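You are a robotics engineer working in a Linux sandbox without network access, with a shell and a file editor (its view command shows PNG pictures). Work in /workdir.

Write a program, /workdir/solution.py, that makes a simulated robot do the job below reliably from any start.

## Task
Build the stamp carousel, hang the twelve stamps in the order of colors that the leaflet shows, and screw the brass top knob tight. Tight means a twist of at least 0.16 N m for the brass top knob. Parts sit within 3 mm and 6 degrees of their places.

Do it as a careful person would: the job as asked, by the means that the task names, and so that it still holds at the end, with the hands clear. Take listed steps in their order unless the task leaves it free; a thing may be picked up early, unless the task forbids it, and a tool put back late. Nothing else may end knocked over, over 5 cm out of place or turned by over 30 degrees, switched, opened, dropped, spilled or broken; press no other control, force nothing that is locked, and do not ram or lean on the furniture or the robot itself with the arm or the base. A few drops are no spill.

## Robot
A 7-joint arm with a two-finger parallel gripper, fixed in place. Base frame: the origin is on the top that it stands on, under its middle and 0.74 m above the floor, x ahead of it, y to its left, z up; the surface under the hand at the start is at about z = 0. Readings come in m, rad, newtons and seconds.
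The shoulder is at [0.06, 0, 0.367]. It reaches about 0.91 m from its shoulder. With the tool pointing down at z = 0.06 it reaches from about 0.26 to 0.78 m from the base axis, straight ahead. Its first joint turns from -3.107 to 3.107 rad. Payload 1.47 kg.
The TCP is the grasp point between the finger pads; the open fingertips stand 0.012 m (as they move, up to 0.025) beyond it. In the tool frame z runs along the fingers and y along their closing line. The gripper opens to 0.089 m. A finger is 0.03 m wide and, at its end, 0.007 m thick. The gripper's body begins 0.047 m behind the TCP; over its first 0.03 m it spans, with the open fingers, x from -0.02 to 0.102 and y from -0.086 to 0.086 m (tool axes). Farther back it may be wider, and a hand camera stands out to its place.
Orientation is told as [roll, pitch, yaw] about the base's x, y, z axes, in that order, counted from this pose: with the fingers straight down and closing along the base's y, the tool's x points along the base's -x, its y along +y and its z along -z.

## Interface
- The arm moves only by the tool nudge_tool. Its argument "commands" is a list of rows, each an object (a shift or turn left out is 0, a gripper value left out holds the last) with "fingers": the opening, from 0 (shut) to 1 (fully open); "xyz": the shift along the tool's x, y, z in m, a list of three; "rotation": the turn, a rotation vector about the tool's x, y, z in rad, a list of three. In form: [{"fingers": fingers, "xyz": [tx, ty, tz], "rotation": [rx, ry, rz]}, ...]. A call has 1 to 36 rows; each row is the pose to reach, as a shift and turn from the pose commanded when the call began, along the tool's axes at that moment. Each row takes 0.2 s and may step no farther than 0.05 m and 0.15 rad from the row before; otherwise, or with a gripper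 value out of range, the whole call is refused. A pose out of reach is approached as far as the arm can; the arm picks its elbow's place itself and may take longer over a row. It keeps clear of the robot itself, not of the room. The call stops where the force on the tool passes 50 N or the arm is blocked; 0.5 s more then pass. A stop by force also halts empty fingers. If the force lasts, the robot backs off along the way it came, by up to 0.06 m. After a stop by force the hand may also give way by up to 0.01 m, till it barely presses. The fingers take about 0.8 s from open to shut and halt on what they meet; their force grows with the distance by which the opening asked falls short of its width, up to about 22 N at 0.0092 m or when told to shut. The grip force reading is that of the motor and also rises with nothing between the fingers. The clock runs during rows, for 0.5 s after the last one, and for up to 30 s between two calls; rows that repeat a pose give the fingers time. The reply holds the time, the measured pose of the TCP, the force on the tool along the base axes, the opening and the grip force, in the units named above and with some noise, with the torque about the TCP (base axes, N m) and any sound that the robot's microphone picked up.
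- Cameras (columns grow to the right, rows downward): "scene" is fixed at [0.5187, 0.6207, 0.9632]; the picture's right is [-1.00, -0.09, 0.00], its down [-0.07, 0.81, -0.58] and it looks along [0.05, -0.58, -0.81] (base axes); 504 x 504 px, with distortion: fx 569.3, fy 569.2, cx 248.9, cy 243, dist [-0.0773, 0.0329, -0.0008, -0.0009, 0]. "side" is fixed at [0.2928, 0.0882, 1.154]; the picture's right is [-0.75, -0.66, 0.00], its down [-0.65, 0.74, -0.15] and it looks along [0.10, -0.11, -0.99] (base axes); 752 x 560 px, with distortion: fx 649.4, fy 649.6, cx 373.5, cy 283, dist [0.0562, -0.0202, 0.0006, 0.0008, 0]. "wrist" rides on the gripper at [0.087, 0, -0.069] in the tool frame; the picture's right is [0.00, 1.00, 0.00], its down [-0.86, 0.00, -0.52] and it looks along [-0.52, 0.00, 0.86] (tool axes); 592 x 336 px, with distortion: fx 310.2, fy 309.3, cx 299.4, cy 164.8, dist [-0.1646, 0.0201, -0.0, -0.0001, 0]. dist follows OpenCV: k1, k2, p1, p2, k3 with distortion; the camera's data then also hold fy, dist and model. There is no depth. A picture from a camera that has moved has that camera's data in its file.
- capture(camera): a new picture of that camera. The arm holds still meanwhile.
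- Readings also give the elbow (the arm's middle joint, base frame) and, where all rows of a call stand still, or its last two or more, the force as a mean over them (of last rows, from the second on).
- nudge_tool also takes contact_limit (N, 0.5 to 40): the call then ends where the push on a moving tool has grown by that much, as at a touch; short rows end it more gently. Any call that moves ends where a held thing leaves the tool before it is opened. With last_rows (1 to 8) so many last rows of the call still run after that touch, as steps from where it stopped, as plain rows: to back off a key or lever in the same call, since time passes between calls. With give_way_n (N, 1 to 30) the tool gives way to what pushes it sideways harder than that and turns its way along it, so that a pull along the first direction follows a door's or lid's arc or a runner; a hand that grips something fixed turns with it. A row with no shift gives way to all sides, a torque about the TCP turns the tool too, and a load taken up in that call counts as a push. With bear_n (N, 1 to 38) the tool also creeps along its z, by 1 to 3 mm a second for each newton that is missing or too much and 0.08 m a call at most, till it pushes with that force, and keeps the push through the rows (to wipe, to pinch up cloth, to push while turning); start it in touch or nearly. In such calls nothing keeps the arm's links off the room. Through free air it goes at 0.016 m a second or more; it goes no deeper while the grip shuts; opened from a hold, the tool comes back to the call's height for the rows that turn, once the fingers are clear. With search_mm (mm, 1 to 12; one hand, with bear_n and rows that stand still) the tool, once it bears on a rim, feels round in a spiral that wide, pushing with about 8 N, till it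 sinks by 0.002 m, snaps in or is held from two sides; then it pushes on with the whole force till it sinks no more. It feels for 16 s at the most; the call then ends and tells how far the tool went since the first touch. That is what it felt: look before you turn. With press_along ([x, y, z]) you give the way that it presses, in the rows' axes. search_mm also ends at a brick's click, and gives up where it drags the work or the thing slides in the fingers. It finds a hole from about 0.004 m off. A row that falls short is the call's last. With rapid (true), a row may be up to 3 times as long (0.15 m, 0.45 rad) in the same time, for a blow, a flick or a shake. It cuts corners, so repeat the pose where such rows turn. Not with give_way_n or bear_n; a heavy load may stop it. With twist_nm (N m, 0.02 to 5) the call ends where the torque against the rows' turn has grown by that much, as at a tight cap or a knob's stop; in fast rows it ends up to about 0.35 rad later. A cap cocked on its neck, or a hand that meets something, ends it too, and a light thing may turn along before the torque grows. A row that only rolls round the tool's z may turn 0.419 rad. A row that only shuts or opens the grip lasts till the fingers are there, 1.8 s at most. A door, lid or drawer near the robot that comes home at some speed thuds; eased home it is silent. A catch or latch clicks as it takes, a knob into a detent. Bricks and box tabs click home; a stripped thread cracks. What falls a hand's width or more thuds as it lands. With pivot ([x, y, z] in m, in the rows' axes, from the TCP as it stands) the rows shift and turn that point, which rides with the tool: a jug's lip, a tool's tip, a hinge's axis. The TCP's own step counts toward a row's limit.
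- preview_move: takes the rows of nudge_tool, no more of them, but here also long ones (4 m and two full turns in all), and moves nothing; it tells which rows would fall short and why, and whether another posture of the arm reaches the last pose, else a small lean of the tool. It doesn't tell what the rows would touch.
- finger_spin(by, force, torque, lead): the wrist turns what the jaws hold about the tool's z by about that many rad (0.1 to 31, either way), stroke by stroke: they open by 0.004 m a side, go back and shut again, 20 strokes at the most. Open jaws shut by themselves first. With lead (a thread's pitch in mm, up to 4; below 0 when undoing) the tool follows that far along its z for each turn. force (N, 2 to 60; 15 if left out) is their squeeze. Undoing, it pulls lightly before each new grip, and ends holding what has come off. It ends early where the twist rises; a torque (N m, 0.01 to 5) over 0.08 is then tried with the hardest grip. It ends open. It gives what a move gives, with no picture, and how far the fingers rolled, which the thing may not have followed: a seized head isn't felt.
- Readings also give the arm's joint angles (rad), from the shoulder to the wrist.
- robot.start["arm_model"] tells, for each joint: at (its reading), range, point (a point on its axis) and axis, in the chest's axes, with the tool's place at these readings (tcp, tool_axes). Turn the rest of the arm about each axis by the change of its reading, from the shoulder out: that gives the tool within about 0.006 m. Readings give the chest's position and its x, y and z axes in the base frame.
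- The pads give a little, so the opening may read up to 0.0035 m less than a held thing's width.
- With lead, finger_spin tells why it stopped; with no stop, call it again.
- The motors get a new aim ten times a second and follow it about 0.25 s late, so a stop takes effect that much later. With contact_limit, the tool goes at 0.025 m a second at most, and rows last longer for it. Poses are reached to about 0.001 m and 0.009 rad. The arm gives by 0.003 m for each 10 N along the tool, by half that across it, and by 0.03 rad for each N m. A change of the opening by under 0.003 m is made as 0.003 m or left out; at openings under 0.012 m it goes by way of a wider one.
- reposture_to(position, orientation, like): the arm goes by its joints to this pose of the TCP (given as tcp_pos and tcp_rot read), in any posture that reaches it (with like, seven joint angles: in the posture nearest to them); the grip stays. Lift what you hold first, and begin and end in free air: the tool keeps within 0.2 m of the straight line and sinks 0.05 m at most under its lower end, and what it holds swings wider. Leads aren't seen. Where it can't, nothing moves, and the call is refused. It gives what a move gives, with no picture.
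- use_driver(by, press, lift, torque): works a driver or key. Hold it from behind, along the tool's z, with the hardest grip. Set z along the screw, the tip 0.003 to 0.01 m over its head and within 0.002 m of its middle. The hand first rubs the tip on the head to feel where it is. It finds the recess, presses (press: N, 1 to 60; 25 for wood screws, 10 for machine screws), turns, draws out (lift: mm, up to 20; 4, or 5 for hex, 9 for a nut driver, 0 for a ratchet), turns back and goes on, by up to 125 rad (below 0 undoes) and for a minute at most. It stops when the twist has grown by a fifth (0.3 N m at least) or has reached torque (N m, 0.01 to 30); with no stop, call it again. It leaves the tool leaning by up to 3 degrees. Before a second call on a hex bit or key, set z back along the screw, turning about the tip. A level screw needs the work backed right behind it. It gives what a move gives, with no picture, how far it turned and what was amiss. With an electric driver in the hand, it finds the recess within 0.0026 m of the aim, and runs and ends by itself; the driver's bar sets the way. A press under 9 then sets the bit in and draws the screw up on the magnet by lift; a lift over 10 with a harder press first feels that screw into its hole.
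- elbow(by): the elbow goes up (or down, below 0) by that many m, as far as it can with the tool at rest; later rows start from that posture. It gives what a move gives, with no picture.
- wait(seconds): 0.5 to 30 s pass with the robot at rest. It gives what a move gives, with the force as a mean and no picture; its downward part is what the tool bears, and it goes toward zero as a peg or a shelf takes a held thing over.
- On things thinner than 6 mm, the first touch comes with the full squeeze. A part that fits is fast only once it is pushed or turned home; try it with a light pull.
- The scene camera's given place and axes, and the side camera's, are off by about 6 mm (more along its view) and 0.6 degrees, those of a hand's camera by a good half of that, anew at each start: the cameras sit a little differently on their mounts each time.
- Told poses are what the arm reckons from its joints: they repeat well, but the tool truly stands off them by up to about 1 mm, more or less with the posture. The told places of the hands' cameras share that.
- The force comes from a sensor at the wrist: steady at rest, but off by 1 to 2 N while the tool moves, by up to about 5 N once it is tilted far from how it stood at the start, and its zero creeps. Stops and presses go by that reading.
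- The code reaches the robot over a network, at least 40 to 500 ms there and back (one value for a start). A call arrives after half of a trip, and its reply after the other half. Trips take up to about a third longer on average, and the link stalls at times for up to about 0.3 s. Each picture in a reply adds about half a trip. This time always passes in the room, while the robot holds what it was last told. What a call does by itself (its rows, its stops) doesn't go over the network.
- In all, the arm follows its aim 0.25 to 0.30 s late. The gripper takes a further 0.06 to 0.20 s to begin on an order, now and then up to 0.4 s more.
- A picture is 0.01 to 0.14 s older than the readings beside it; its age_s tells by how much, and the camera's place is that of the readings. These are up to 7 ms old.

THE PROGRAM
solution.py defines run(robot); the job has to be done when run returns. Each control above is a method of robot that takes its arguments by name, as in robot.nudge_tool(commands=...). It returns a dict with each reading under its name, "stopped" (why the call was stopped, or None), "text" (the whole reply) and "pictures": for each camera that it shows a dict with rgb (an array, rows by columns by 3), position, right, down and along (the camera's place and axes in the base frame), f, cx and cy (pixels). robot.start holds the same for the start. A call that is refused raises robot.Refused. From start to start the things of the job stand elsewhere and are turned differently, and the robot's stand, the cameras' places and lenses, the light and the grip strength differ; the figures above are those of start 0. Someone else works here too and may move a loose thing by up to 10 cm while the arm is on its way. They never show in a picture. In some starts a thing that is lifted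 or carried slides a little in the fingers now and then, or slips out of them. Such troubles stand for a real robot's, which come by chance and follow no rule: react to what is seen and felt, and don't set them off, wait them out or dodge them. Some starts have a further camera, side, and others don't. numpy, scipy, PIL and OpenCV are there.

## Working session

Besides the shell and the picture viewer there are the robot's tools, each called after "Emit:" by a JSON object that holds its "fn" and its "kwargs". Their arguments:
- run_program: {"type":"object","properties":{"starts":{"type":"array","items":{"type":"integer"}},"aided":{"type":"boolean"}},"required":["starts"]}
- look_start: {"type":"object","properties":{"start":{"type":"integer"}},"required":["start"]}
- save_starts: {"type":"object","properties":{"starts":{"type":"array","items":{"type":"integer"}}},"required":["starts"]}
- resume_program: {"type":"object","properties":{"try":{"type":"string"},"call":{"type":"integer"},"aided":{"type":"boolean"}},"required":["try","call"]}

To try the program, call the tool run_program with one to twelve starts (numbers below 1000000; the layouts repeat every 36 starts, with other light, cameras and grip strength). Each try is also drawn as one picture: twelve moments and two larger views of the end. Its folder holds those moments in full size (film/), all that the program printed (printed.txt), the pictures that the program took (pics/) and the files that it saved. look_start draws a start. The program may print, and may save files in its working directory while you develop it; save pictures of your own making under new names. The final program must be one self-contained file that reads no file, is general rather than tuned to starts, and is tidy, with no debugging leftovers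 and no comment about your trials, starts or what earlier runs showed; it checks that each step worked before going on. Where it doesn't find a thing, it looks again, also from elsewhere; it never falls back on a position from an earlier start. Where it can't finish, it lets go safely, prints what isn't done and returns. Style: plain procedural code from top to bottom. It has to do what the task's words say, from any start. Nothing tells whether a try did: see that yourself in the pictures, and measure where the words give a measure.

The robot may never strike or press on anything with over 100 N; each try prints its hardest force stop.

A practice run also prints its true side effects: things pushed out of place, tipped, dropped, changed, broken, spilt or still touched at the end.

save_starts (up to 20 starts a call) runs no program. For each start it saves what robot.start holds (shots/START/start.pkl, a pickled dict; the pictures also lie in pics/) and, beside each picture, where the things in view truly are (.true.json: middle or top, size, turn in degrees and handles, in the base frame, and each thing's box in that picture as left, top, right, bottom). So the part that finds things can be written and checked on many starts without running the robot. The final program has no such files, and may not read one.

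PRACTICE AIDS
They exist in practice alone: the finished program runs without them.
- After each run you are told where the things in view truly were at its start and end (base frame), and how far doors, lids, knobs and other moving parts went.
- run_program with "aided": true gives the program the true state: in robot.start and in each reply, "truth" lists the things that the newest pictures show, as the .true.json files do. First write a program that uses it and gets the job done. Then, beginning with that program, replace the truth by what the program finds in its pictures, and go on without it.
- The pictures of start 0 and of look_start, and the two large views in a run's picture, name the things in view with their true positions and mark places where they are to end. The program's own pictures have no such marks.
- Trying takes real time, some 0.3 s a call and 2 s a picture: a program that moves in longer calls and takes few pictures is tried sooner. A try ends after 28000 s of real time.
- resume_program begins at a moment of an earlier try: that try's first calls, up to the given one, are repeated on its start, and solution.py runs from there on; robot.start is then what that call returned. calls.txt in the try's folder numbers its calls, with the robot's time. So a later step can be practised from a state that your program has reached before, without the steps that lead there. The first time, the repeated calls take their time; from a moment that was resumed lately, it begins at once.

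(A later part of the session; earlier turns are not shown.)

View /workdir/runs/014_start18/film.png

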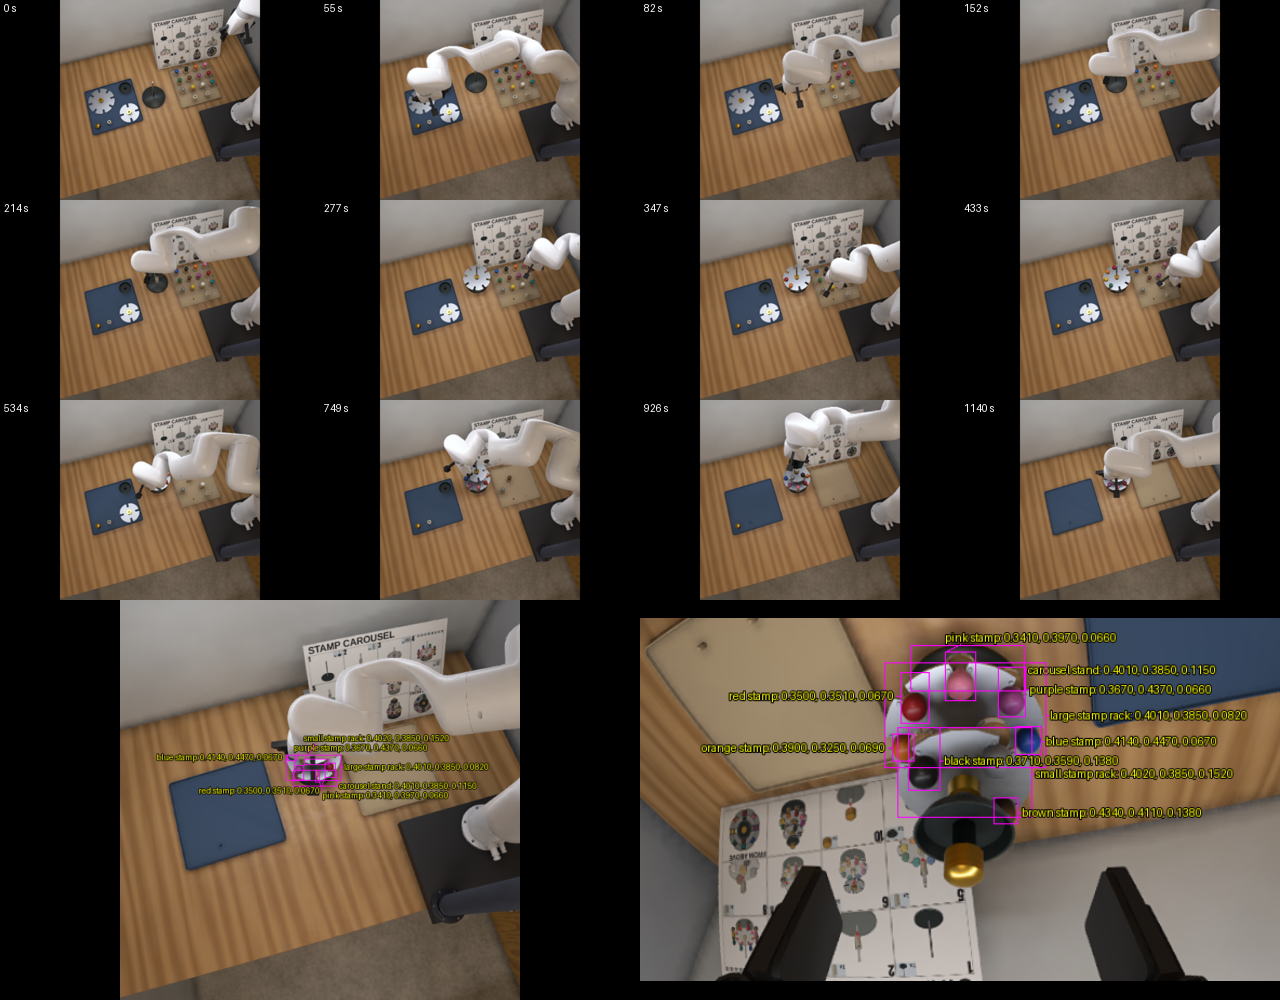

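```bash
cd /workdir && wc -l src/*.py dev/dbg.py && cat mk.sh && cat src/a_head.py src/b_shapes.py
```

```text
    5 src/a_head.py
   76 src/b_shapes.py
  371 src/c_vision.py
  106 src/d_finding.py
  151 src/e_motion.py
  174 src/f_room.py
  223 src/g_looking.py
  430 src/h_handling.py
   43 src/i_run.py
   59 dev/dbg.py
 1638 total
#!/bin/bash
# usage: mk.sh [final | experiment.py]
cd /workdir
if [ "$1" = final ]; then cat src/*.py > solution.py; else cat src/*.py $1 dev/dbg.py > solution.py; fi
python -m py_compile solution.py && wc -l solution.py
import cv2
import numpy as np
from scipy.optimize import linear_sum_assignment
from scipy.spatial.transform import Rotation

# ---------------------------------------------------------------- the parts

# Round parts as stacks of convex slices; a slice is a list of (radius, height) rings in mm.
SLICES = {
    'stand': [[(69.8, 0), (70, 7), (5, 22)], [(4, 23), (4, 227), (2.9, 229)]],
    'long sleeve': [[(10, 0), (10, 49.6)], [(10, 49.6)], [(5.7, 49.6)]],
    'short sleeve': [[(10, 0), (10, 25.6)], [(10, 25.6)], [(5.7, 25.6)]],
    'large rack': [[(13.9, 3.3), (13.9, 19.8)], [(13.9, 19.8)], [(4.1, 19.8)]],
    'small rack': [[(13.9, 3.3), (13.9, 19.8)], [(13.9, 19.8)], [(4.1, 19.8)]],
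    'dish': [[(32.5, 0), (38, 13)], [(38, 13)], [(9, 3.5), (9, 27.8)], [(9, 27.8)], [(4.1, 27.8)]],
    'knob': [[(13.8, 0), (14, 18), (8.8, 21.4), (1, 23.4)], [(14, 18)]],
    'stamp': [[(14, 0), (15.2, 3.3), (15.1, 11.8)], [(4.7, 13.5), (4.7, 35)],
              [(10.6, 35.6), (11.7, 40.5), (11.7, 48), (9.7, 53), (6, 55.3)]],
}
SLICES['head'] = SLICES['stamp'][2:]
# Racks: number of slots, radius of the disc, of a slot's bottom and of a hung stamp.
RACKS = {'large rack': (8, 0.0802, 0.0569, 0.063), 'small rack': (4, 0.0582, 0.0349, 0.041)}
DISC, HALF_SLOT, MOUTH = 0.003, 0.0057, 0.0087
HEAD_UNDERSIDE, ROD_TOP, TRAY_FLOOR = 0.0356, 0.229, 0.004
UP = np.array([0.0, 0.0, 1.0])


def turn(vector):
    return Rotation.from_rotvec(vector).as_matrix()


def heading(angle):
    return np.array([np.cos(angle), np.sin(angle), 0.0])


def wrap(angle, period=2 * np.pi):
    return (angle + period / 2) % period - period / 2


def make_thing(kind, position, yaw=0.0):
    return {'kind': kind, 'p': np.array(position, float), 'R': turn(UP * yaw)}


def yaw_of(thing):
    return np.arctan2(thing['R'][1, 0], thing['R'][0, 0])


def ring_points(rings):
    angles = np.linspace(0, 2 * np.pi, 48, endpoint=False)
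    return np.vstack([np.c_[r * np.cos(angles), r * np.sin(angles), np.full(48, z)] for r, z in rings]) / 1000


def disc_outline(kind):
    """Counter-clockwise corners of a rack's slotted disc."""
    slots, radius, bottom, _ = RACKS[kind]
    mouth = np.arcsin(MOUTH / radius)
    wall = [(x, y, 0) for x, y in ((radius - 0.005, -HALF_SLOT), (bottom, -HALF_SLOT), (bottom, HALF_SLOT), (radius - 0.005, HALF_SLOT))]
    rim = [radius * heading(a) for a in np.linspace(mouth, 2 * np.pi / slots - mouth, 5)]
    sector = np.array(wall + rim)
    return np.vstack([sector @ turn(UP * 2 * np.pi * k / slots).T for k in range(slots)])


SHEET_LEAN = turn([1.053, 0, 0])
MESHES = {kind: [ring_points(rings) for rings in slices] for kind, slices in SLICES.items()}
MESHES['leaflet'] = [np.array([(x, y, 0) for x in (-0.211, 0.211) for y in (0, 0.304)]) @ SHEET_LEAN.T]
DISCS = {kind: disc_outline(kind) for kind in RACKS}

HEIGHTS = {kind: max(mesh[:, 2].max() for mesh in meshes) for kind, meshes in MESHES.items()}
RADII = {kind: RACKS[kind][1] if kind in RACKS else max(mesh[:, 0].max() for mesh in meshes) for kind, meshes in MESHES.items()}


def pitch_of(kind):
    return 2 * np.pi / RACKS[kind][0]


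def middle_of(thing):
    return thing['p'] + HEIGHTS[thing['kind']] / 2 * thing['R'][:, 2]


def is_upright(thing):
    return thing['R'][2, 2] > 0.95
```

```bash
cd /workdir && cat src/c_vision.py
```

```text
# ---------------------------------------------------------------- pictures

def nearest_rotation(matrix):
    u, _, v = np.linalg.svd(np.array(matrix, float))
    return u @ v


def told_camera(picture):
    """The place of a picture's camera and its axes (right, down, along) as columns."""
    return np.array(picture['position'], float), nearest_rotation([picture['right'], picture['down'], picture['along']]).T


def box_corners(xs, ys, zs):
    return np.array([(x, y, z) for x in xs for y in ys for z in zs])


def finger_hulls(opening):
    """Convex blocks, in the tool frame, that cover what the hand camera sees of the fingers."""
    tip = fingertip(opening)
    blocks = []
    for side in (-1, 1):
        inner = opening / 2
        pad = np.vstack([box_corners((-0.015, 0.015), side * np.array([inner, inner + 0.007]), [tip]),
                         box_corners((-0.015, 0.015), side * np.array([inner, inner + 0.014]), [tip - 0.010, tip - 0.045])])
        knuckle = box_corners((-0.015, 0.016), side * np.array([inner + 0.002, inner + 0.028]), [tip - 0.037, tip - 0.06])
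        blocks += [pad, knuckle]
    return blocks


def fingertip(opening):
    """How far the fingertips stand beyond the TCP."""
    return 0.025 - 0.013 * (opening / 0.089) ** 3


def develop(picture, focal, size):
    """Turns a picture into an undistorted view with the given focal length and size."""
    lens = np.array([[picture['f'], 0, picture['cx']], [0, picture.get('fy', picture['f']), picture['cy']], [0, 0, 1]])
    centre = np.array(size) / 2
    ideal = np.array([[focal, 0, centre[0]], [0, focal, centre[1]], [0, 0, 1]])
    map_x, map_y = cv2.initUndistortRectifyMap(lens, np.array(picture.get('dist', np.zeros(5)), float), None, ideal,
                                               size, cv2.CV_32FC1)
    rgb = np.asarray(picture['rgb'], np.float32)
    rows, columns = rgb.shape[:2]
    image = np.clip(cv2.remap(rgb, map_x, map_y, cv2.INTER_CUBIC, borderMode=cv2.BORDER_REPLICATE), 0, 255)
    inside = (map_x > 3) & (map_x < columns - 4) & (map_y > 3) & (map_y < rows - 4)
    tone = cv2.GaussianBlur(np.sqrt(image / np.percentile(rgb, 75) + 0.03), (0, 0), 0.7).astype(np.float32)
    return {'rgb': image, 'tone': tone, 'free': inside, 'focal': focal, 'centre': centre}


def fixed_view(picture):
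    place, axes = told_camera(picture)
    view = develop(picture, picture['f'], np.shape(picture['rgb'])[1::-1])
    return dict(view, tool_p=np.zeros(3), tool_R=np.eye(3), mount={'p': place, 'R': axes})


def hand_view(picture, told, mount, opening):
    """A view from the hand camera, with the fingers masked; told is the mount that the picture's data assume."""
    place, axes = told_camera(picture)
    tool_R = axes @ told['R'].T
    view = dict(develop(picture, 310.0, (760, 420)), tool_p=place - tool_R @ told['p'], tool_R=tool_R, mount=mount)
    fingers = np.zeros(view['free'].shape, np.uint8)
    for block in finger_hulls(opening):
        cv2.fillConvexPoly(fingers, cv2.convexHull(project(in_hand(view), block).astype(np.int32)), 1)
    view['free'] &= cv2.dilate(fingers, np.ones((2 * mount['slack'] + 1,) * 2, np.uint8)) == 0
    return view


def in_hand(view):
    """The same view with the tool frame as its world."""
    return dict(view, tool_p=np.zeros(3), tool_R=np.eye(3))


def camera_of(view):
    return view['tool_p'] + view['tool_R'] @ view['mount']['p'], view['tool_R'] @ view['mount']['R']


def project(view, points):
    place, axes = camera_of(view)
    local = (points - place) @ axes
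    return view['centre'] + view['focal'] * local[..., :2] / np.maximum(local[..., 2:], 1e-3)


def sample(image, pixels):
    """Bilinear samples at an array of pixels (rows by columns by 2)."""
    return cv2.remap(image, pixels.astype(np.float32), None, cv2.INTER_LINEAR, borderMode=cv2.BORDER_CONSTANT)


def is_free(view, pixels):
    rows, columns = view['free'].shape
    u, v = np.round(pixels[..., 0]).astype(int), np.round(pixels[..., 1]).astype(int)
    within = (u >= 0) & (u < columns) & (v >= 0) & (v < rows)
    return within & view['free'][np.clip(v, 0, rows - 1), np.clip(u, 0, columns - 1)]


# ---------------------------------------------------------------- outlines

def hull_indices(pixels):
    return cv2.convexHull(pixels.astype(np.float32), returnPoints=False).ravel()


def covered(pixels, hull, margin):
    """Which pixels lie in a convex polygon or within the margin of it."""
    if len(hull) < 3:
        return np.zeros(len(pixels), bool)
    side = np.roll(hull, -1, 0) - hull
    outward = np.c_[side[:, 1], -side[:, 0]] / (np.linalg.norm(side, axis=1)[:, None] + 1e-9)
    return (pixels @ outward.T - (hull * outward).sum(1)).max(1) < margin


def along_polygon(view, corners, spacing):
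    """Evenly spread points on a closed polygon, with the side that each lies on and its normal in the picture."""
    pixels = project(view, corners)
    side = np.roll(pixels, -1, 0) - pixels
    length = np.linalg.norm(side, axis=1) + 1e-9
    ends = np.cumsum(length)
    count = int(np.clip(ends[-1] / spacing, 10, 400 / spacing))
    marks = (np.arange(count) + 0.5) * ends[-1] / count
    index = np.searchsorted(ends, marks)
    share = 1 - (ends[index] - marks) / length[index]
    points = corners[index] + share[:, None] * (np.roll(corners, -1, 0) - corners)[index]
    return points, index, np.c_[side[index, 1], -side[index, 0]] / length[index, None]


def hidden(view, points, thing):
    """Which points a thing hides in a view."""
    place, axes = camera_of(view)
    meshes = list(MESHES[thing['kind']])
    if thing['kind'] in RACKS:
        meshes.append(np.vstack([DISCS[thing['kind']], DISCS[thing['kind']] + DISC * UP]))
    pixels, behind = project(view, points), np.zeros(len(points), bool)
    for mesh in meshes:
        corners = thing['p'] + mesh @ thing['R'].T
        nearest = ((corners - place) @ axes[:, 2]).min()
        hull = project(view, corners)
        if nearest > 0.01 and np.all(hull.max(0) > pixels.min(0)) and np.all(hull.min(0) < pixels.max(0)):
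            behind |= (covered(pixels, hull[hull_indices(hull)], 2.0) & ((points - place) @ axes[:, 2] > nearest)
                       & (points[:, 2] < corners[:, 2].max()))
    return behind


def own_outline(view, thing, spacing):
    """Points of a thing that make edges in a view, and the edges' normals in the picture."""
    place, axes = camera_of(view)
    eye = (place - thing['p']) @ thing['R']
    meshes = MESHES[thing['kind']]
    pieces, hulls = [], []
    for mesh in meshes:
        corners = thing['p'] + mesh @ thing['R'].T
        pixels = project(view, corners)
        order = hull_indices(pixels)
        hulls.append(pixels[order])
        flat = np.ptp(mesh[:, 2]) == 0
        if len(order) < 3 or (flat and eye[2] < mesh[0, 2] + 0.008) or ((corners - place) @ axes[:, 2]).min() < 0.02:
            pieces.append((np.zeros((0, 3)), np.zeros((0, 2))))
        else:
            pieces.append(along_polygon(view, corners[order], spacing)[::2])
    gaps = [abs(eye[2] - mesh[:, 2].mean()) for mesh in meshes]
    if thing['kind'] in RACKS:
        disc = DISCS[thing['kind']] + DISC * UP
        points, index, normals = along_polygon(view, thing['p'] + disc @ thing['R'].T, spacing / 2)
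        wall = np.cross(np.roll(disc, -1, 0) - disc, UP)
        facing = (wall * (eye - disc)).sum(1) / np.linalg.norm(wall, axis=1) / abs(eye[2])
        clean = facing[index] < 0.12
        pieces.append((points[clean], normals[clean]))
        gaps.append(np.inf)
    kept = []
    for k, (points, normals) in enumerate(pieces):
        pixels = project(view, points)
        keep = np.ones(len(points), bool)
        for j, hull in enumerate(hulls):
            if gaps[j] < gaps[k] and np.ptp(meshes[j][:, 2]) > 0:
                keep &= ~covered(pixels, hull, 1.5)
        kept.append((points[keep], normals[keep]))
    return np.vstack([k[0] for k in kept]), np.vstack([k[1] for k in kept])


def together(thing, riders):
    """A copy of a thing that is sought as one body with other things."""
    return dict(thing, riders=[dict(rider, p=(rider['p'] - thing['p']) @ thing['R'], R=thing['R'].T @ rider['R']) for rider in riders])


def outline(view, thing, others=(), spacing=2.0):
    """The outline of a thing and its riders, as far as they and the other things don't hide it."""
    group = [thing] + [dict(rider, p=thing['p'] + thing['R'] @ rider['p'], R=thing['R'] @ rider['R']) for rider in thing.get('riders', ())]
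    pieces = [own_outline(view, member, spacing) for member in group]
    points, normals = np.vstack([piece[0] for piece in pieces]), np.vstack([piece[1] for piece in pieces])
    owners = np.concatenate([np.full(len(piece[0]), k) for k, piece in enumerate(pieces)])
    for k, other in enumerate(group + [other for other in others if other is not thing]):
        if (owners != k).any() and np.linalg.norm((other['p'] - thing['p'])[:2]) < 0.3:
            keep = (owners == k) | ~hidden(view, points, other)
            points, normals, owners = points[keep], normals[keep], owners[keep]
    return points, normals


# ---------------------------------------------------------------- fitting outlines to edges

def edge_offsets(view, pixels, normals, reach):
    """For each pixel, how far along its normal the best edge lies, and how clear that edge is (0 to 1)."""
    steps = np.arange(-reach - 1, reach + 1.01, 0.5)
    tangents = np.c_[-normals[:, 1], normals[:, 0]]
    lines = pixels[:, None] + steps[None, :, None] * normals[:, None]
    profile = sum(sample(view['tone'], lines + shift * tangents[:, None]) for shift in (-1, 0, 1)) / 3
    across = (sample(view['tone'], lines + tangents[:, None]) - sample(view['tone'], lines - tangents[:, None]))[:, 1:-1] / 2
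    slope = np.linalg.norm(profile[:, 2:] - profile[:, :-2], axis=2)
    left, middle, right = slope[:, :-2], slope[:, 1:-1], slope[:, 2:]
    aligned = middle > 1.5 * np.linalg.norm(across, axis=2)[:, 1:-1]
    clearness = middle ** 2 / (middle ** 2 + 0.025 ** 2) * ((middle >= left) & (middle > right) & aligned)
    best = np.argmax(clearness * middle ** 0.25 * np.exp(-0.5 * (steps[2:-2] / reach) ** 2), 1)
    pick = np.arange(len(pixels)), best
    bend = np.minimum(left[pick] - 2 * middle[pick] + right[pick], -1e-6)
    return steps[2:-2][best] + np.clip(0.25 * (left[pick] - right[pick]) / bend, -0.5, 0.5), clearness[pick]


def edge_pairs(view, thing, others, reach):
    """Pairs a thing's outline with the edges near it: points in the thing's own frame, and where they are seen."""
    points, normals = outline(view, thing, others)
    pixels = project(view, points)
    seen = is_free(view, pixels)
    points, normals, pixels = points[seen], normals[seen], pixels[seen]
    offsets, clearness = edge_offsets(view, pixels, normals, reach) if len(points) else (np.zeros(0), np.zeros(0))
    return {'view': view, 'own': (points - thing['p']) @ thing['R'], 'normals': normals, 'clearness': clearness,
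            'offsets': offsets, 'seen': pixels + offsets[:, None] * normals}


def adjust(things, pairs, leeway, moved, tolerance):
    """One least-squares step on the things' poses and the camera's mount, in units of their leeway."""
    normal, right = np.eye(len(leeway)), -moved
    for k, thing in enumerate(things):
        columns = np.r_[6 * k:6 * k + 6, len(leeway) - 6:len(leeway)]
        for pair in pairs[k]:
            mount, normals = pair['view']['mount'], pair['normals']
            arms = pair['own'] @ thing['R'].T
            offsets = ((pair['seen'] - project(pair['view'], thing['p'] + arms)) * normals).sum(1)
            place, axes = camera_of(pair['view'])
            local = (thing['p'] + arms - place) @ axes
            slope = pair['view']['focal'] * np.c_[normals, -(normals * local[:, :2]).sum(1) / local[:, 2]] / local[:, 2:]
            world = slope @ axes.T
            slopes = np.c_[world, np.cross(arms, world), -slope, -np.cross(local, slope)] * leeway[columns]
            weighted = slopes.T * pair['clearness'] / (1 + (offsets / tolerance) ** 2)
            normal[np.ix_(columns, columns)] += weighted @ slopes
            right[columns] += weighted @ offsets
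    step = np.linalg.solve(normal, right)
    changes = (step * leeway).reshape(-1, 6)
    for thing, change in zip(things, changes):
        thing['p'] = thing['p'] + change[:3]
        thing['R'] = turn(change[3:]) @ thing['R']
    if changes[-1].any():
        mount['p'] = mount['p'] + mount['R'] @ changes[-1, :3]
        mount['R'] = mount['R'] @ turn(changes[-1, 3:])
    return moved + step


def fit(views, things, freedom, others=(), mount_freedom=np.zeros(6), reaches=(4, 3, 2, 2, 1.5, 1.5)):
    """Moves things, and the camera on its mount if asked, till their outlines lie on the edges in the views.

    freedom gives the leeway of a thing along and about x, y and z. Each thing gets a 'match': the share
    of its outline that lies on edges."""
    leeway = np.r_[np.tile(freedom, len(things)), mount_freedom]
    moved = np.zeros(len(leeway))
    for reach in reaches:
        pairs = [[edge_pairs(view, thing, others, reach) for view in views] for thing in things]
        for _ in range(2):
            moved = adjust(things, pairs, leeway, moved, 0.4 * reach)
    for thing, found in zip(things, pairs):
        hits = np.concatenate([pair['clearness'] * (np.abs(pair['offsets']) < 1.1) for pair in found])
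        thing['match'] = hits.sum() / max(len(hits), 25)


# ---------------------------------------------------------------- searching for things

def edge_field(view, blur):
    """The edge direction at each pixel as a doubled angle, as long as the edge is clear."""
    if ('field', blur) not in view:
        tone = cv2.GaussianBlur(view['tone'], (0, 0), 0.6 * blur)
        gx, gy = cv2.Sobel(tone, -1, 1, 0, scale=blur / 8), cv2.Sobel(tone, -1, 0, 1, scale=blur / 8)
        xx, xy, yy = (gx * gx).sum(2), (gx * gy).sum(2), (gy * gy).sum(2)
        power = xx + yy
        floor = 0.02 ** 2 + 0.3 * cv2.dilate(power, np.ones((2 * int(blur) + 3,) * 2, np.uint8))
        field = np.dstack([1.3 * (xx - yy) / (power + floor), 2.6 * xy / (power + floor), np.ones_like(xx)])
        view['field', blur] = (field * view['free'][..., None]).astype(np.float32)
    return view['field', blur]


def scan(views, thing, shifts, step, others):
    """How well a thing's outline lies on edges when it is moved by each of the shifts."""
    total, weight = np.zeros(len(shifts)), np.zeros(len(shifts))
    for view in views:
        place, axes = camera_of(view)
        ends = thing['p'] + np.outer([0, HEIGHTS[thing['kind']]], thing['R'][:, 2])
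        depth = np.mean((ends - place) @ axes[:, 2])
        if depth < 0.03 or np.all(np.abs(project(view, ends) / view['centre'] - 1).max(1) > 1.3 + 12 * step / depth):
            continue
        blur = min(2 ** (np.round(2 * np.log2(max(0.6 * step * view['focal'] / depth, 1))) / 2), 8)
        points, normals = outline(view, thing, others, 6.0)
        if len(points) < 6:
            continue
        found = sample(edge_field(view, blur), project(view, points + shifts[:, None]))
        total += (found[..., 0] @ (normals[:, 0] ** 2 - normals[:, 1] ** 2)
                  + found[..., 1] @ (2 * normals[:, 0] * normals[:, 1])) / len(points)
        weight += found[..., 2].mean(1)
    return total / (weight + 0.25)


def square(half, step):
    line = np.arange(-round(half / step), round(half / step) + 1) * step
    return np.array([(x, y, 0.0) for x in line for y in line])


def candidates(views, thing, span, step, count, turns=(0.0,), known=(), others=()):
    """The most likely poses of a thing within a span of where it is, best first, apart from known things."""
    tile = min(span, 12 * step)
    shifts = square(tile, step)
    found = []
    for middle in square(np.ceil((span - tile) / (2 * tile) - 0.01) * 2 * tile, 2 * tile):
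        if np.linalg.norm(middle) > span + tile:
            continue
        places = middle_of(thing) + middle + shifts
        taken = sum(np.linalg.norm((places - middle_of(other))[:, :2], axis=1) < RADII[other['kind']] + 0.005 for other in known)
        for angle in turns:
            R = turn(UP * angle) @ thing['R']
            trial = dict(thing, R=R, p=middle_of(thing) + middle - HEIGHTS[thing['kind']] / 2 * R[:, 2])
            scores = scan(views, trial, shifts, step, others) - taken
            for _ in range(min(count, 4)):
                best = np.argmax(scores)
                found.append(dict(trial, p=trial['p'] + shifts[best], score=scores[best]))
                scores[np.linalg.norm(shifts - shifts[best], axis=1) < 0.02] = -1
    chosen = []
    for trial in sorted(found, key=lambda f: -f['score']):
        if len(chosen) < count and all(np.linalg.norm(middle_of(trial) - middle_of(c)) > 0.015 for c in chosen):
            chosen.append(trial)
    return chosen


FLAT = np.array([0.02, 0.02, 0, 0, 0, 0])
FLAT_TURNING = np.array([0.02, 0.02, 0, 0, 0, 0.2])
FALLEN = np.array([0.02, 0.02, 0.001, 0.03, 0.03, 0.2])


def freedom_of(thing):
    if not is_upright(thing):
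        return FALLEN
    return FLAT_TURNING if thing['kind'] in RACKS else FLAT


def settle(views, thing, others=(), span=0.004):
    """A copy of a thing, fitted to the views near where it is believed to be."""
    others = [other for other in others if other is not thing]
    turns = (0.0,) if is_upright(thing) else np.linspace(-0.3, 0.3, 7)
    if thing['kind'] in RACKS:
        turns = np.arange(-0.5, 0.5, 0.05 / pitch_of(thing['kind'])) * pitch_of(thing['kind'])
    trials = [dict(thing)] + candidates(views, thing, span, 0.001 if span < 0.013 and len(turns) == 1 else 0.002, 1, turns, others=others)
    fit(views, trials, freedom_of(thing), others)
    return max(trials, key=lambda trial: trial['match'])


MOUNT_LEEWAY = np.array([0.003, 0.003, 0.005, 0.006, 0.006, 0.006])


def calibrate(views, things):
    """Finds where the hand camera truly sits, as that place from which all views agree on the things."""
    pairs = []
    for thing in things:
        others = [other for other in things if other is not thing]
        copies = [settle([view], thing, others, 0.012) for view in views]
        pairs.append([edge_pairs(view, copy, others, 1.5) for view, copy in zip(views, copies) if copy['match'] > 0.5])
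    leeway = np.r_[np.tile(FLAT, len(things)), MOUNT_LEEWAY]
    moved = np.zeros(len(leeway))
    for tolerance in (8, 6, 4, 2, 1, 1):
        moved = adjust(things, pairs, leeway, moved, tolerance)
    fit(views, things, FLAT, things, MOUNT_LEEWAY, (2, 1.5, 1.5))
```

```bash
cd /workdir && cat src/d_finding.py src/e_motion.py src/f_room.py
```

```text
LEAST_MATCH = dict({kind: 0.55 for kind in SLICES}, dish=0.4)
# A round part on its side: how far its axis is turned from the vertical, and the height of its foot's middle.
ON_ITS_SIDE = {'stamp': (1.67, 0.0156), 'long sleeve': (np.pi / 2, 0.01), 'short sleeve': (np.pi / 2, 0.01), 'knob': (np.pi / 2, 0.014)}


def is_seen(thing):
    return thing['match'] > LEAST_MATCH[thing['kind']]


def discover(views, kind, centre, span, count, known, fallen=False):
    """Up to so many things of a kind within a span of the centre that aren't among the known ones, clearest first."""
    guess = make_thing(kind, [centre[0], centre[1], 0 if kind == 'stand' else TRAY_FLOOR])
    turns = np.arange(0, pitch_of(kind), 0.13) if kind in RACKS else (0.0,)
    found = candidates(views, guess, span, 0.006 if RADII[kind] > 0.05 else 0.004, count + 4, turns, known)
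    if fallen and kind in ON_ITS_SIDE:
        tilt, height = ON_ITS_SIDE[kind]
        guess = dict(guess, p=np.array([centre[0], centre[1], height + TRAY_FLOOR / 2]), R=turn([0, tilt, 0]))
        found += candidates(views, guess, span, 0.004, count + 4, np.arange(0, 2 * np.pi, np.pi / 12), known)
    for thing in found:
        fit(views, [thing], freedom_of(thing), known)
    accepted = []
    for thing in sorted(filter(is_seen, found), key=lambda t: -t['match'] - t['score']):
        if all(np.linalg.norm((middle_of(thing) - middle_of(other))[:2]) > 0.8 * (RADII[kind] + RADII[other['kind']])
               for other in accepted + list(known)):
            accepted.append(thing)
    return accepted[:count]


# ---------------------------------------------------------------- colours

def head_colour(views, stamp):
    """The logarithm of a stamp head's colour; None if no view shows it."""
    colours = []
    for view in views:
        pixels = project(view, stamp['p'] + 0.046 * stamp['R'][:, 2] + square(0.005, 0.001) @ camera_of(view)[1].T)
        if is_free(view, pixels).all():
            colours.append(np.median(sample(view['rgb'], pixels[None])[0], 0))
    return np.log(np.median(colours, 0) + 12) if colours else None


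def colour_gaps(first, second):
    """How unlike each of the first colours is to each of the second; brightness counts less than hue."""
    gaps = np.array(first)[:, None] - np.array(second)[None]
    return np.linalg.norm(gaps - 0.65 * gaps.mean(2, keepdims=True), axis=2)


# ---------------------------------------------------------------- the leaflet

def on_sheet(leaflet, x, y):
    """Points of the leaflet's sheet, counted from the middle of its lower edge."""
    axes = leaflet['R'] @ SHEET_LEAN
    return leaflet['p'] + x[..., None] * axes[:, 0] + y[..., None] * axes[:, 1]


def drawn_panels(views, leaflet):
    """How much darker the middles of a sheet's twelve panels are than their sides."""
    x, y = np.meshgrid(np.linspace(-0.15, 0.15, 4), np.linspace(0.045, 0.215, 3))
    dx, dy = np.meshgrid(np.r_[-0.046, -0.042, np.linspace(-0.02, 0.02, 5), 0.042, 0.046], np.linspace(-0.02, 0.02, 5))
    points = on_sheet(leaflet, x.reshape(-1, 1) + dx.ravel(), y.reshape(-1, 1) + dy.ravel())
    middle = np.abs(dx.ravel()) < 0.03
    contrasts = []
    for view in views:
        pixels = project(view, points)
        tones = sample(view['tone'], pixels).min(2)[is_free(view, pixels).all(1)]
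        if len(tones):
            contrasts += list(np.clip(np.percentile(tones[:, ~middle], 25, axis=1) - tones[:, middle].mean(1), -0.05, 0.1))
    return sum(contrasts) / (len(contrasts) + 6) / 0.1


def find_leaflet(views, centre):
    """The leaflet, standing anywhere about the centre with its face to the robot's side; None if it isn't seen."""
    guess = make_thing('leaflet', centre, np.arctan2(centre[1], centre[0]) - np.pi / 2)
    found = candidates(views, guess, 0.5, 0.016, 30, np.arange(-2.0, 2.0, 0.07))
    for leaflet in found:
        fit(views, [leaflet], FLAT_TURNING, reaches=(12, 8, 6, 4, 3, 2))
        leaflet['score'] = leaflet['match'] * drawn_panels(views, leaflet)
    best = max(found, key=lambda leaflet: leaflet['score'])
    return best if best['score'] > 0.12 else None


PLAN_PLACE, PLAN_RADIUS = (0.151, 0.047), 70


def plan_picture(view, leaflet):
    """The leaflet's round drawing from above, seen square-on at two pixels a millimetre; None if it isn't seen."""
    x, y = np.meshgrid(np.arange(-150, 151) / 2000, np.arange(150, -151, -1) / 2000)
    pixels = project(view, on_sheet(leaflet, PLAN_PLACE[0] + x, PLAN_PLACE[1] + y))
    sheet = sample(view['rgb'], pixels)
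    distance = np.hypot(*np.mgrid[-80:81, -80:81]) / PLAN_RADIUS
    rings = np.array([(170, 120, 40), (25, 25, 25), (110, 110, 110), (210, 210, 210)], np.float32)
    pattern = cv2.GaussianBlur(rings[np.searchsorted([0.175, 0.46, 1.0], distance)], (0, 0), 2)
    likeness = cv2.matchTemplate(sheet, pattern, cv2.TM_CCOEFF_NORMED)
    row, column = np.unravel_index(np.argmax(likeness), likeness.shape)
    window = np.s_[row:row + 161, column:column + 161]
    if likeness.max() < 0.6 or not is_free(view, pixels[window][distance < 0.9]).all():
        return None
    return sheet[window]


def plan_colours(picture):
    """The colours in the drawing, counter-clockwise: eight on the large rack, then four on the small one."""
    spots = [(k * np.pi / 4, 0.79) for k in range(8)] + [(k * np.pi / 2, 0.53) for k in range(4)]
    middles = np.array([80 + PLAN_RADIUS * radius * np.array([np.sin(angle), np.cos(angle)]) for angle, radius in spots])
    return np.log(np.median(sample(picture, middles[:, None] + square(3, 1)[:, :2]), 1) + 12)
# ---------------------------------------------------------------- moving the arm

TOOL_DOWN = np.diag([-1.0, 1.0, -1.0])
ARM_AXIS = np.array([0.06, 0.0, 0.0])
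FULL_OPENING = 0.089
# For each part: its width in the fingers, their opening round it, the lowest height on it that they may reach,
# and the lean of the hand that suits its place.
GRIPS = {
    'long sleeve': (0.020, 0.038, 0.020, 0.63), 'short sleeve': (0.020, 0.038, 0.008, 0.1),
    'large rack': (0.028, 0.046, 0.005, 0.68), 'small rack': (0.028, 0.046, 0.005, 0.58),
    'dish': (0.018, 0.034, 0.010, 0.0), 'knob': (0.028, 0.046, 0.004, 0.0), 'stamp': (0.0234, 0.040, 0.0385, 0.2),
}
state = {}


class Trouble(Exception):
    """A step didn't go as planned."""


def posture(yaw, lean=0.0):
    """Tool axes with the hand camera looking towards the yaw; a lean swings the fingers that way."""
    return turn(UP * yaw) @ turn([0, -lean, 0]) @ TOOL_DOWN


def azimuth(point):
    return np.arctan2(point[1] - ARM_AXIS[1], point[0] - ARM_AXIS[0])


def radius_of(point):
    return np.linalg.norm((point - ARM_AXIS)[:2])


def note(reply):
    state['reply'] = reply
    state['p'] = np.array(reply['tcp_pos'], float)
    state['R'] = Rotation.from_euler('xyz', reply['tcp_rot']).as_matrix() @ TOOL_DOWN
    return reply


def to_arm(p, R):
    """A tool pose as azimuth, radius, height, roll against the arm's plane, and two tilts."""
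    local = turn(-UP * azimuth(p)) @ R
    hinge = np.cross(-UP, local[:, 2])
    tilt = hinge * np.arccos(np.clip(-local[2, 2], -1, 1)) / (np.linalg.norm(hinge) + 1e-12)
    level = turn(-tilt) @ local
    roll = np.arctan2(-level[1, 0], -level[0, 0]) % (2 * np.pi) - 2 * np.pi
    return np.array([azimuth(p), radius_of(p), p[2], roll, tilt[0], tilt[1]])


def from_arm(c):
    return (ARM_AXIS + c[1] * heading(c[0]) + c[2] * UP,
            turn(UP * c[0]) @ turn([c[4], c[5], 0]) @ posture(c[3]))


def here_in_arm():
    """The present pose in arm terms, with the roll counted on the side where the last joint is."""
    c = to_arm(state['p'], state['R'])
    by_joint = -np.pi - state['reply']['joint angles'][6]
    c[3] = by_joint + wrap(c[3] - by_joint)
    return c


def rows_for(poses, opening=None):
    rows = [{'xyz': [float(v) for v in state['R'].T @ (p - state['p'])],
             'rotation': [float(v) for v in Rotation.from_matrix(state['R'].T @ R).as_rotvec()]} for p, R in poses]
    if opening is not None:
        for row in rows:
            row['fingers'] = float(np.clip(opening / FULL_OPENING, 0, 1))
    return rows


def holding():
    return next((thing for thing in state['things'] if thing['where'] == 'hand'), None)


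def in_world(held):
    """A held thing's pose is kept in the tool frame; this gives a copy of it in the base frame."""
    return dict(held, p=state['p'] + state['R'] @ held['p'], R=state['R'] @ held['R'])


def check_grip():
    held = holding()
    if held is not None and state['reply']['gripper_width'] < 0.6 * GRIPS[held['kind']][0]:
        held.update(in_world(held), where='lost')
        raise Trouble(f"the {held['name']} slipped out of the fingers")


def follow(robot, poses, opening=None, **options):
    """Goes through poses that lie at most a row apart; tells whether it got to the last one."""
    for first in range(0, len(poses), 36):
        part = poses[first:first + 36]
        note(robot.nudge_tool(commands=rows_for(part, opening), **options))
        check_grip()
        if state['reply']['stopped'] or np.linalg.norm(state['p'] - part[-1][0]) > 0.004:
            return False
    return True


def spaced(curve, step, legs=1):
    """Poses along a curve (a function of 0 to 1), close enough for rows, with a gentle start and end."""
    marks = np.linspace(0, 1, 8 * legs + 1)
    probe = [curve(s) for s in marks]
    cost = [max(np.linalg.norm(b[0] - a[0]) / step, Rotation.from_matrix(a[1].T @ b[1]).magnitude() / 0.135, 1e-6)
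            for a, b in zip(probe, probe[1:])]
    ends = np.r_[0, np.cumsum(cost)]
    count = int(np.ceil(ends[-1]))
    strides = np.r_[0.5, np.ones(count - 1), 0.5] if count > 2 else np.ones(count)
    return [curve(s) for s in np.interp(np.cumsum(strides) / strides.sum() * ends[-1], ends, marks)]


def straight(start, end, step):
    spin = Rotation.from_matrix(end[1] @ start[1].T).as_rotvec()
    return spaced(lambda s: (start[0] + s * (end[0] - start[0]), turn(s * spin) @ start[1]), step)


def through(stations, step):
    """Poses along a path whose stations are given in arm terms."""
    marks = np.linspace(0, 1, len(stations))
    return spaced(lambda s: from_arm([np.interp(s, marks, column) for column in np.transpose(stations)]), step, len(stations) - 1)


def line(robot, p, R=None, step=0.03, **options):
    """Moves the tool along a straight line."""
    goal = np.array(p, float), state['R'] if R is None else R
    return follow(robot, straight((state['p'], state['R']), goal, step), **options)


def set_fingers(robot, opening):
    return note(robot.nudge_tool(commands=[{'fingers': opening / FULL_OPENING}]))['gripper_width']


def start_up(robot):
    """Notes the first readings and where the hand camera is told to sit on the tool."""
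    state.clear()
    note(robot.start)
    place, axes = told_camera(robot.start['pictures']['wrist'])
    state['told'] = {'p': state['R'].T @ (place - state['p']), 'R': state['R'].T @ axes}
    state.update(mount=dict(state['told'], slack=10), things=[], stand=None, leaflet=None)


def look(robot):
    """Takes a picture with the hand camera."""
    picture = robot.capture(camera='wrist')['pictures']['wrist']
    return hand_view(picture, state['told'], state['mount'], state['reply']['gripper_width'])


def aimed(target, yaw, slant, distance):
    """The tool pose whose camera looks at a target towards the yaw, slanted from the vertical, from a distance."""
    R = posture(yaw, slant + 0.1 - np.arccos(state['told']['R'][2, 2]))
    place = target + distance * (np.cos(slant) * UP - np.sin(slant) * heading(yaw))
    return place - R @ state['told']['p'], R


# ---------------------------------------------------------------- keeping clear of things

SHOULDER = np.array([0.06, 0.0, 0.367])
ABOVE_LOOSE_THINGS = 0.06
# No camera shows what hangs over the table, so the hand stays as low as the job allows.
HIGHEST_HAND = 0.36


def surface_points(kind):
    """Points all over a part, about 6 mm apart."""
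    profiles = [np.array(rings) / 1000 for rings in SLICES[kind]]
    if kind in RACKS:
        profiles.append(np.array([(0.02, DISC), (RACKS[kind][1], DISC)]))
    points = []
    for profile in profiles:
        for lower, upper in zip(profile, profile[1:]):
            for r, z in np.linspace(lower, upper, int(np.linalg.norm(upper - lower) / 0.008) + 2):
                points += [r * heading(a) + z * UP for a in np.linspace(0, 2 * np.pi, int(r / 0.0014) + 4, endpoint=False)]
    return np.array(points)


SURFACES = {kind: surface_points(kind) for kind in SLICES}
SURFACES['leaflet'] = box_corners(np.linspace(-0.211, 0.211, 30), np.linspace(0, 0.304, 22), [0]) @ SHEET_LEAN.T
# The edges of the plate that the arm stands on.
ROBOT_PLATE = np.vstack([box_corners([0.138], np.linspace(-0.128, 0.22, 60), [0.07, 0.085, 0.1]),
                         box_corners(np.linspace(-0.135, 0.138, 46), [-0.128, 0.22], [0.07, 0.085, 0.1])])


def hand_blocks(opening):
    """The hand as blocks in the tool frame, each from its lowest to its highest corner; the fingers come first."""
    tip, inner = fingertip(opening), opening / 2
    finger = np.array([[(-0.015, inner, tip - 0.010), (0.015, inner + 0.009, tip)],
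                       [(-0.015, inner, tip - 0.045), (0.015, inner + 0.014, tip - 0.008)],
                       [(-0.016, inner, tip - 0.060), (0.016, inner + 0.028, tip - 0.037)],
                       [(-0.020, inner, -0.077), (0.020, 0.055 + 0.35 * opening, tip - 0.05)]])
    body = np.array([[(-0.022, -0.05, -0.077), (0.022, 0.05, -0.047)], [(-0.03, -0.05, -0.11), (0.03, 0.05, -0.077)],
                     [(-0.04, -0.05, -0.17), (0.04, 0.05, -0.11)], [(-0.057, -0.016, -0.122), (-0.03, 0.016, -0.085)],
                     [(0.06, -0.023, -0.10), (0.102, 0.023, -0.067)], [(0.03, -0.023, -0.13), (0.112, 0.023, -0.085)],
                     [(-0.05, -0.05, -0.21), (0.05, 0.05, -0.17)], [(-0.085, -0.085, -0.31), (0.085, 0.085, -0.21)]])
    return np.vstack([np.stack([finger, np.sort(finger * (1, -1, 1), 1)], 1).reshape(-1, 2, 3), body])


def hand_corners(p, R, blocks):
    return p + np.where(box_corners(*[(0, 1)] * 3)[None], blocks[:, 1:], blocks[:, :1]).reshape(-1, 3) @ R.T


def things_at(*places):
    return [thing for thing in state['things'] if thing['where'] in places]


def in_sight():
    """Everything that is known to stand on the table."""
    return things_at('table', 'stand', 'rack') + [state['stand']] * (state['stand'] is not None)


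def cloud(things):
    return np.vstack([thing['p'] + SURFACES[thing['kind']] @ thing['R'].T for thing in things] + [np.zeros((0, 3))])


def obstacles(but=()):
    things = in_sight() + [state['leaflet']] * (state['leaflet'] is not None)
    return np.vstack([cloud([thing for thing in things if not any(thing is other for other in but)]), ROBOT_PLATE])


def room_to_forearm(p, R, points):
    """The gap between points and the wrist and forearm, with the elbow up."""
    wrist = p - 0.247 * R[:, 2]
    reach = wrist - 0.07 * heading(azimuth(wrist)) - SHOULDER
    length = np.clip(np.linalg.norm(reach), 0.1, 0.645)
    slope = np.arctan2(reach[2], np.hypot(reach[0], reach[1])) + np.arccos((0.298 ** 2 + length ** 2 - 0.351 ** 2) / (0.596 * length))
    forearm = SHOULDER + 0.298 * (np.cos(slope) * heading(azimuth(wrist)) + np.sin(slope) * UP) - wrist
    tall = points[points[:, 2] > wrist[2] - 0.15] - wrist
    share = np.clip(tall @ forearm / (forearm @ forearm), 0, 0.7)
    return np.min(np.linalg.norm(tall - np.outer(share, forearm), axis=1) - 0.09, initial=0.1)


def room(p, R, opening, points, held=None):
    """The gap between points and the arm at a pose, with what it holds; at most 0.1."""
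    local = (points - p) @ R
    local = local[np.all((local > (-0.2, -0.2, -0.36)) & (local < (0.2, 0.2, 0.16)), 1)]
    gaps = [room_to_forearm(p, R, points)]
    if len(local):
        gaps += [np.sqrt((np.maximum(np.maximum(low - local, local - high), 0) ** 2).sum(1).min()) for low, high in hand_blocks(opening)]
        if held is not None:
            own = (local - middle_of(held)) @ held['R']
            gaps.append(np.hypot(np.maximum(np.hypot(own[:, 0], own[:, 1]) - RADII[held['kind']], 0),
                                 np.maximum(np.abs(own[:, 2]) - HEIGHTS[held['kind']] / 2, 0)).min())
    return min(gaps)


def room_to_walls(p, R, opening):
    """The gap between the hand and the table, or the walls that may stand right behind the leaflet and at its far end."""
    corners = hand_corners(p, R, hand_blocks(opening)[4:])
    gaps = [corners[:, 2].min() - 0.006]
    leaflet = state['leaflet']
    if leaflet is not None:
        local = (corners - leaflet['p']) @ leaflet['R']
        away = -np.sign((state['stand']['p'] - leaflet['p']) @ leaflet['R'][:, 0])
        gaps += [0.165 - local[:, 1].max(), 0.235 - (away * local[:, 0]).max()]
    return min(gaps)


def within_reach(p, R):
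    wrist = p - 0.247 * R[:, 2] - SHOULDER
    along = wrist @ R[:, 2]
    return (np.hypot(along, np.linalg.norm(wrist - along * R[:, 2]) - 0.076) < 0.638 and np.hypot(wrist[0], wrist[1]) > 0.215
            and p[2] < HIGHEST_HAND + 0.001 and 0.7 - 2 * np.pi < to_arm(p, R)[3] < -0.28)


def best_plan(plans, points, held=None):
    """The plan with the best mix of a low cost and room for the hand; None if none can be carried out.

    A plan has a 'cost', the 'poses' that it goes through and the fingers' 'opening'."""
    best, lowest = None, np.inf
    for plan in sorted(plans, key=lambda plan: plan['cost']):
        if plan['cost'] < lowest and all(within_reach(*pose) for pose in plan['poses']):
            gap = min(min(room(*pose, plan['opening'], points, held), room_to_walls(*pose, plan['opening'])) for pose in plan['poses'])
            total = plan['cost'] + 0.03 / np.clip(gap, 0.001, 0.03) - 1
            if gap > 0.002 and total < lowest:
                best, lowest = dict(plan, room=gap), total
    return best


def lowest_point(p, R, opening, held):
    heights = hand_corners(p, R, hand_blocks(opening))[:, 2]
    if held is not None:
        heights = np.r_[heights, p[2] + cloud([held]) @ R[2]]
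    return heights.min()


def restore_posture(robot):
    """Brings the elbow back over the line from the shoulder to the hand."""
    c = here_in_arm()
    try:
        note(robot.reposture_to(position=state['reply']['tcp_pos'], orientation=state['reply']['tcp_rot'],
                                like=[float(c[0]), -0.2, 0.0, 2.3, 0.0, 1.0, float(np.clip(-np.pi - c[3], -3, 3))]))
    except robot.Refused:
        return
    check_grip()


def route(p, R, opening, floor):
    """Stations in arm terms from here to a pose, raised as far as it takes to pass over what is in the way."""
    held, points = holding(), obstacles()
    stations = np.linspace(here_in_arm(), to_arm(p, R), 13)
    for c in stations:
        c[2] += max(floor + 0.02 - lowest_point(*from_arm(c), opening, held), 0)
        while c[2] < HIGHEST_HAND and room(*from_arm(c), opening, points, held) < 0.025:
            c[2] = min(c[2] + 0.015, HIGHEST_HAND)
    heights = np.max([np.r_[stations[1:, 2], 0], stations[:, 2], np.r_[0, stations[:-1, 2]]], 0)
    stations[:, 2] = np.minimum(np.maximum.accumulate(heights), np.maximum.accumulate(heights[::-1])[::-1])
    return stations


def travel(robot, p, R, opening=None):
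    """Takes the hand to a pose: up, round the arm's axis and down."""
    widest = max(state['reply']['gripper_width'], opening or 0)
    floor = ABOVE_LOOSE_THINGS if state['stand'] is not None and state['stand']['where'] == 'table' else ROD_TOP
    step = 0.042 if holding() is None else 0.032
    for attempt in range(3):
        stations = route(p, R, widest, floor)
        if abs(state['reply']['joint angles'][2]) > 0.7 or attempt > 0:
            line(robot, from_arm(stations[0])[0] + min(0.025, HIGHEST_HAND - stations[0, 2]) * UP)
            restore_posture(robot)
            stations = route(p, R, widest, floor)
        here, first, last = (state['p'], state['R']), from_arm(stations[0]), from_arm(stations[-1])
        poses = straight(here, first, step) * bool(first[0][2] > here[0][2] + 0.002) + through(stations, step)
        if follow(robot, poses + straight(last, (p, R), step) * bool(last[0][2] > p[2] + 0.0005), opening):
            return
        if state['reply']['stopped']:
            raise Trouble(f"the arm was stopped on its way: {state['reply']['stopped']}")
    raise Trouble("the arm can't get to where it has to be")
```

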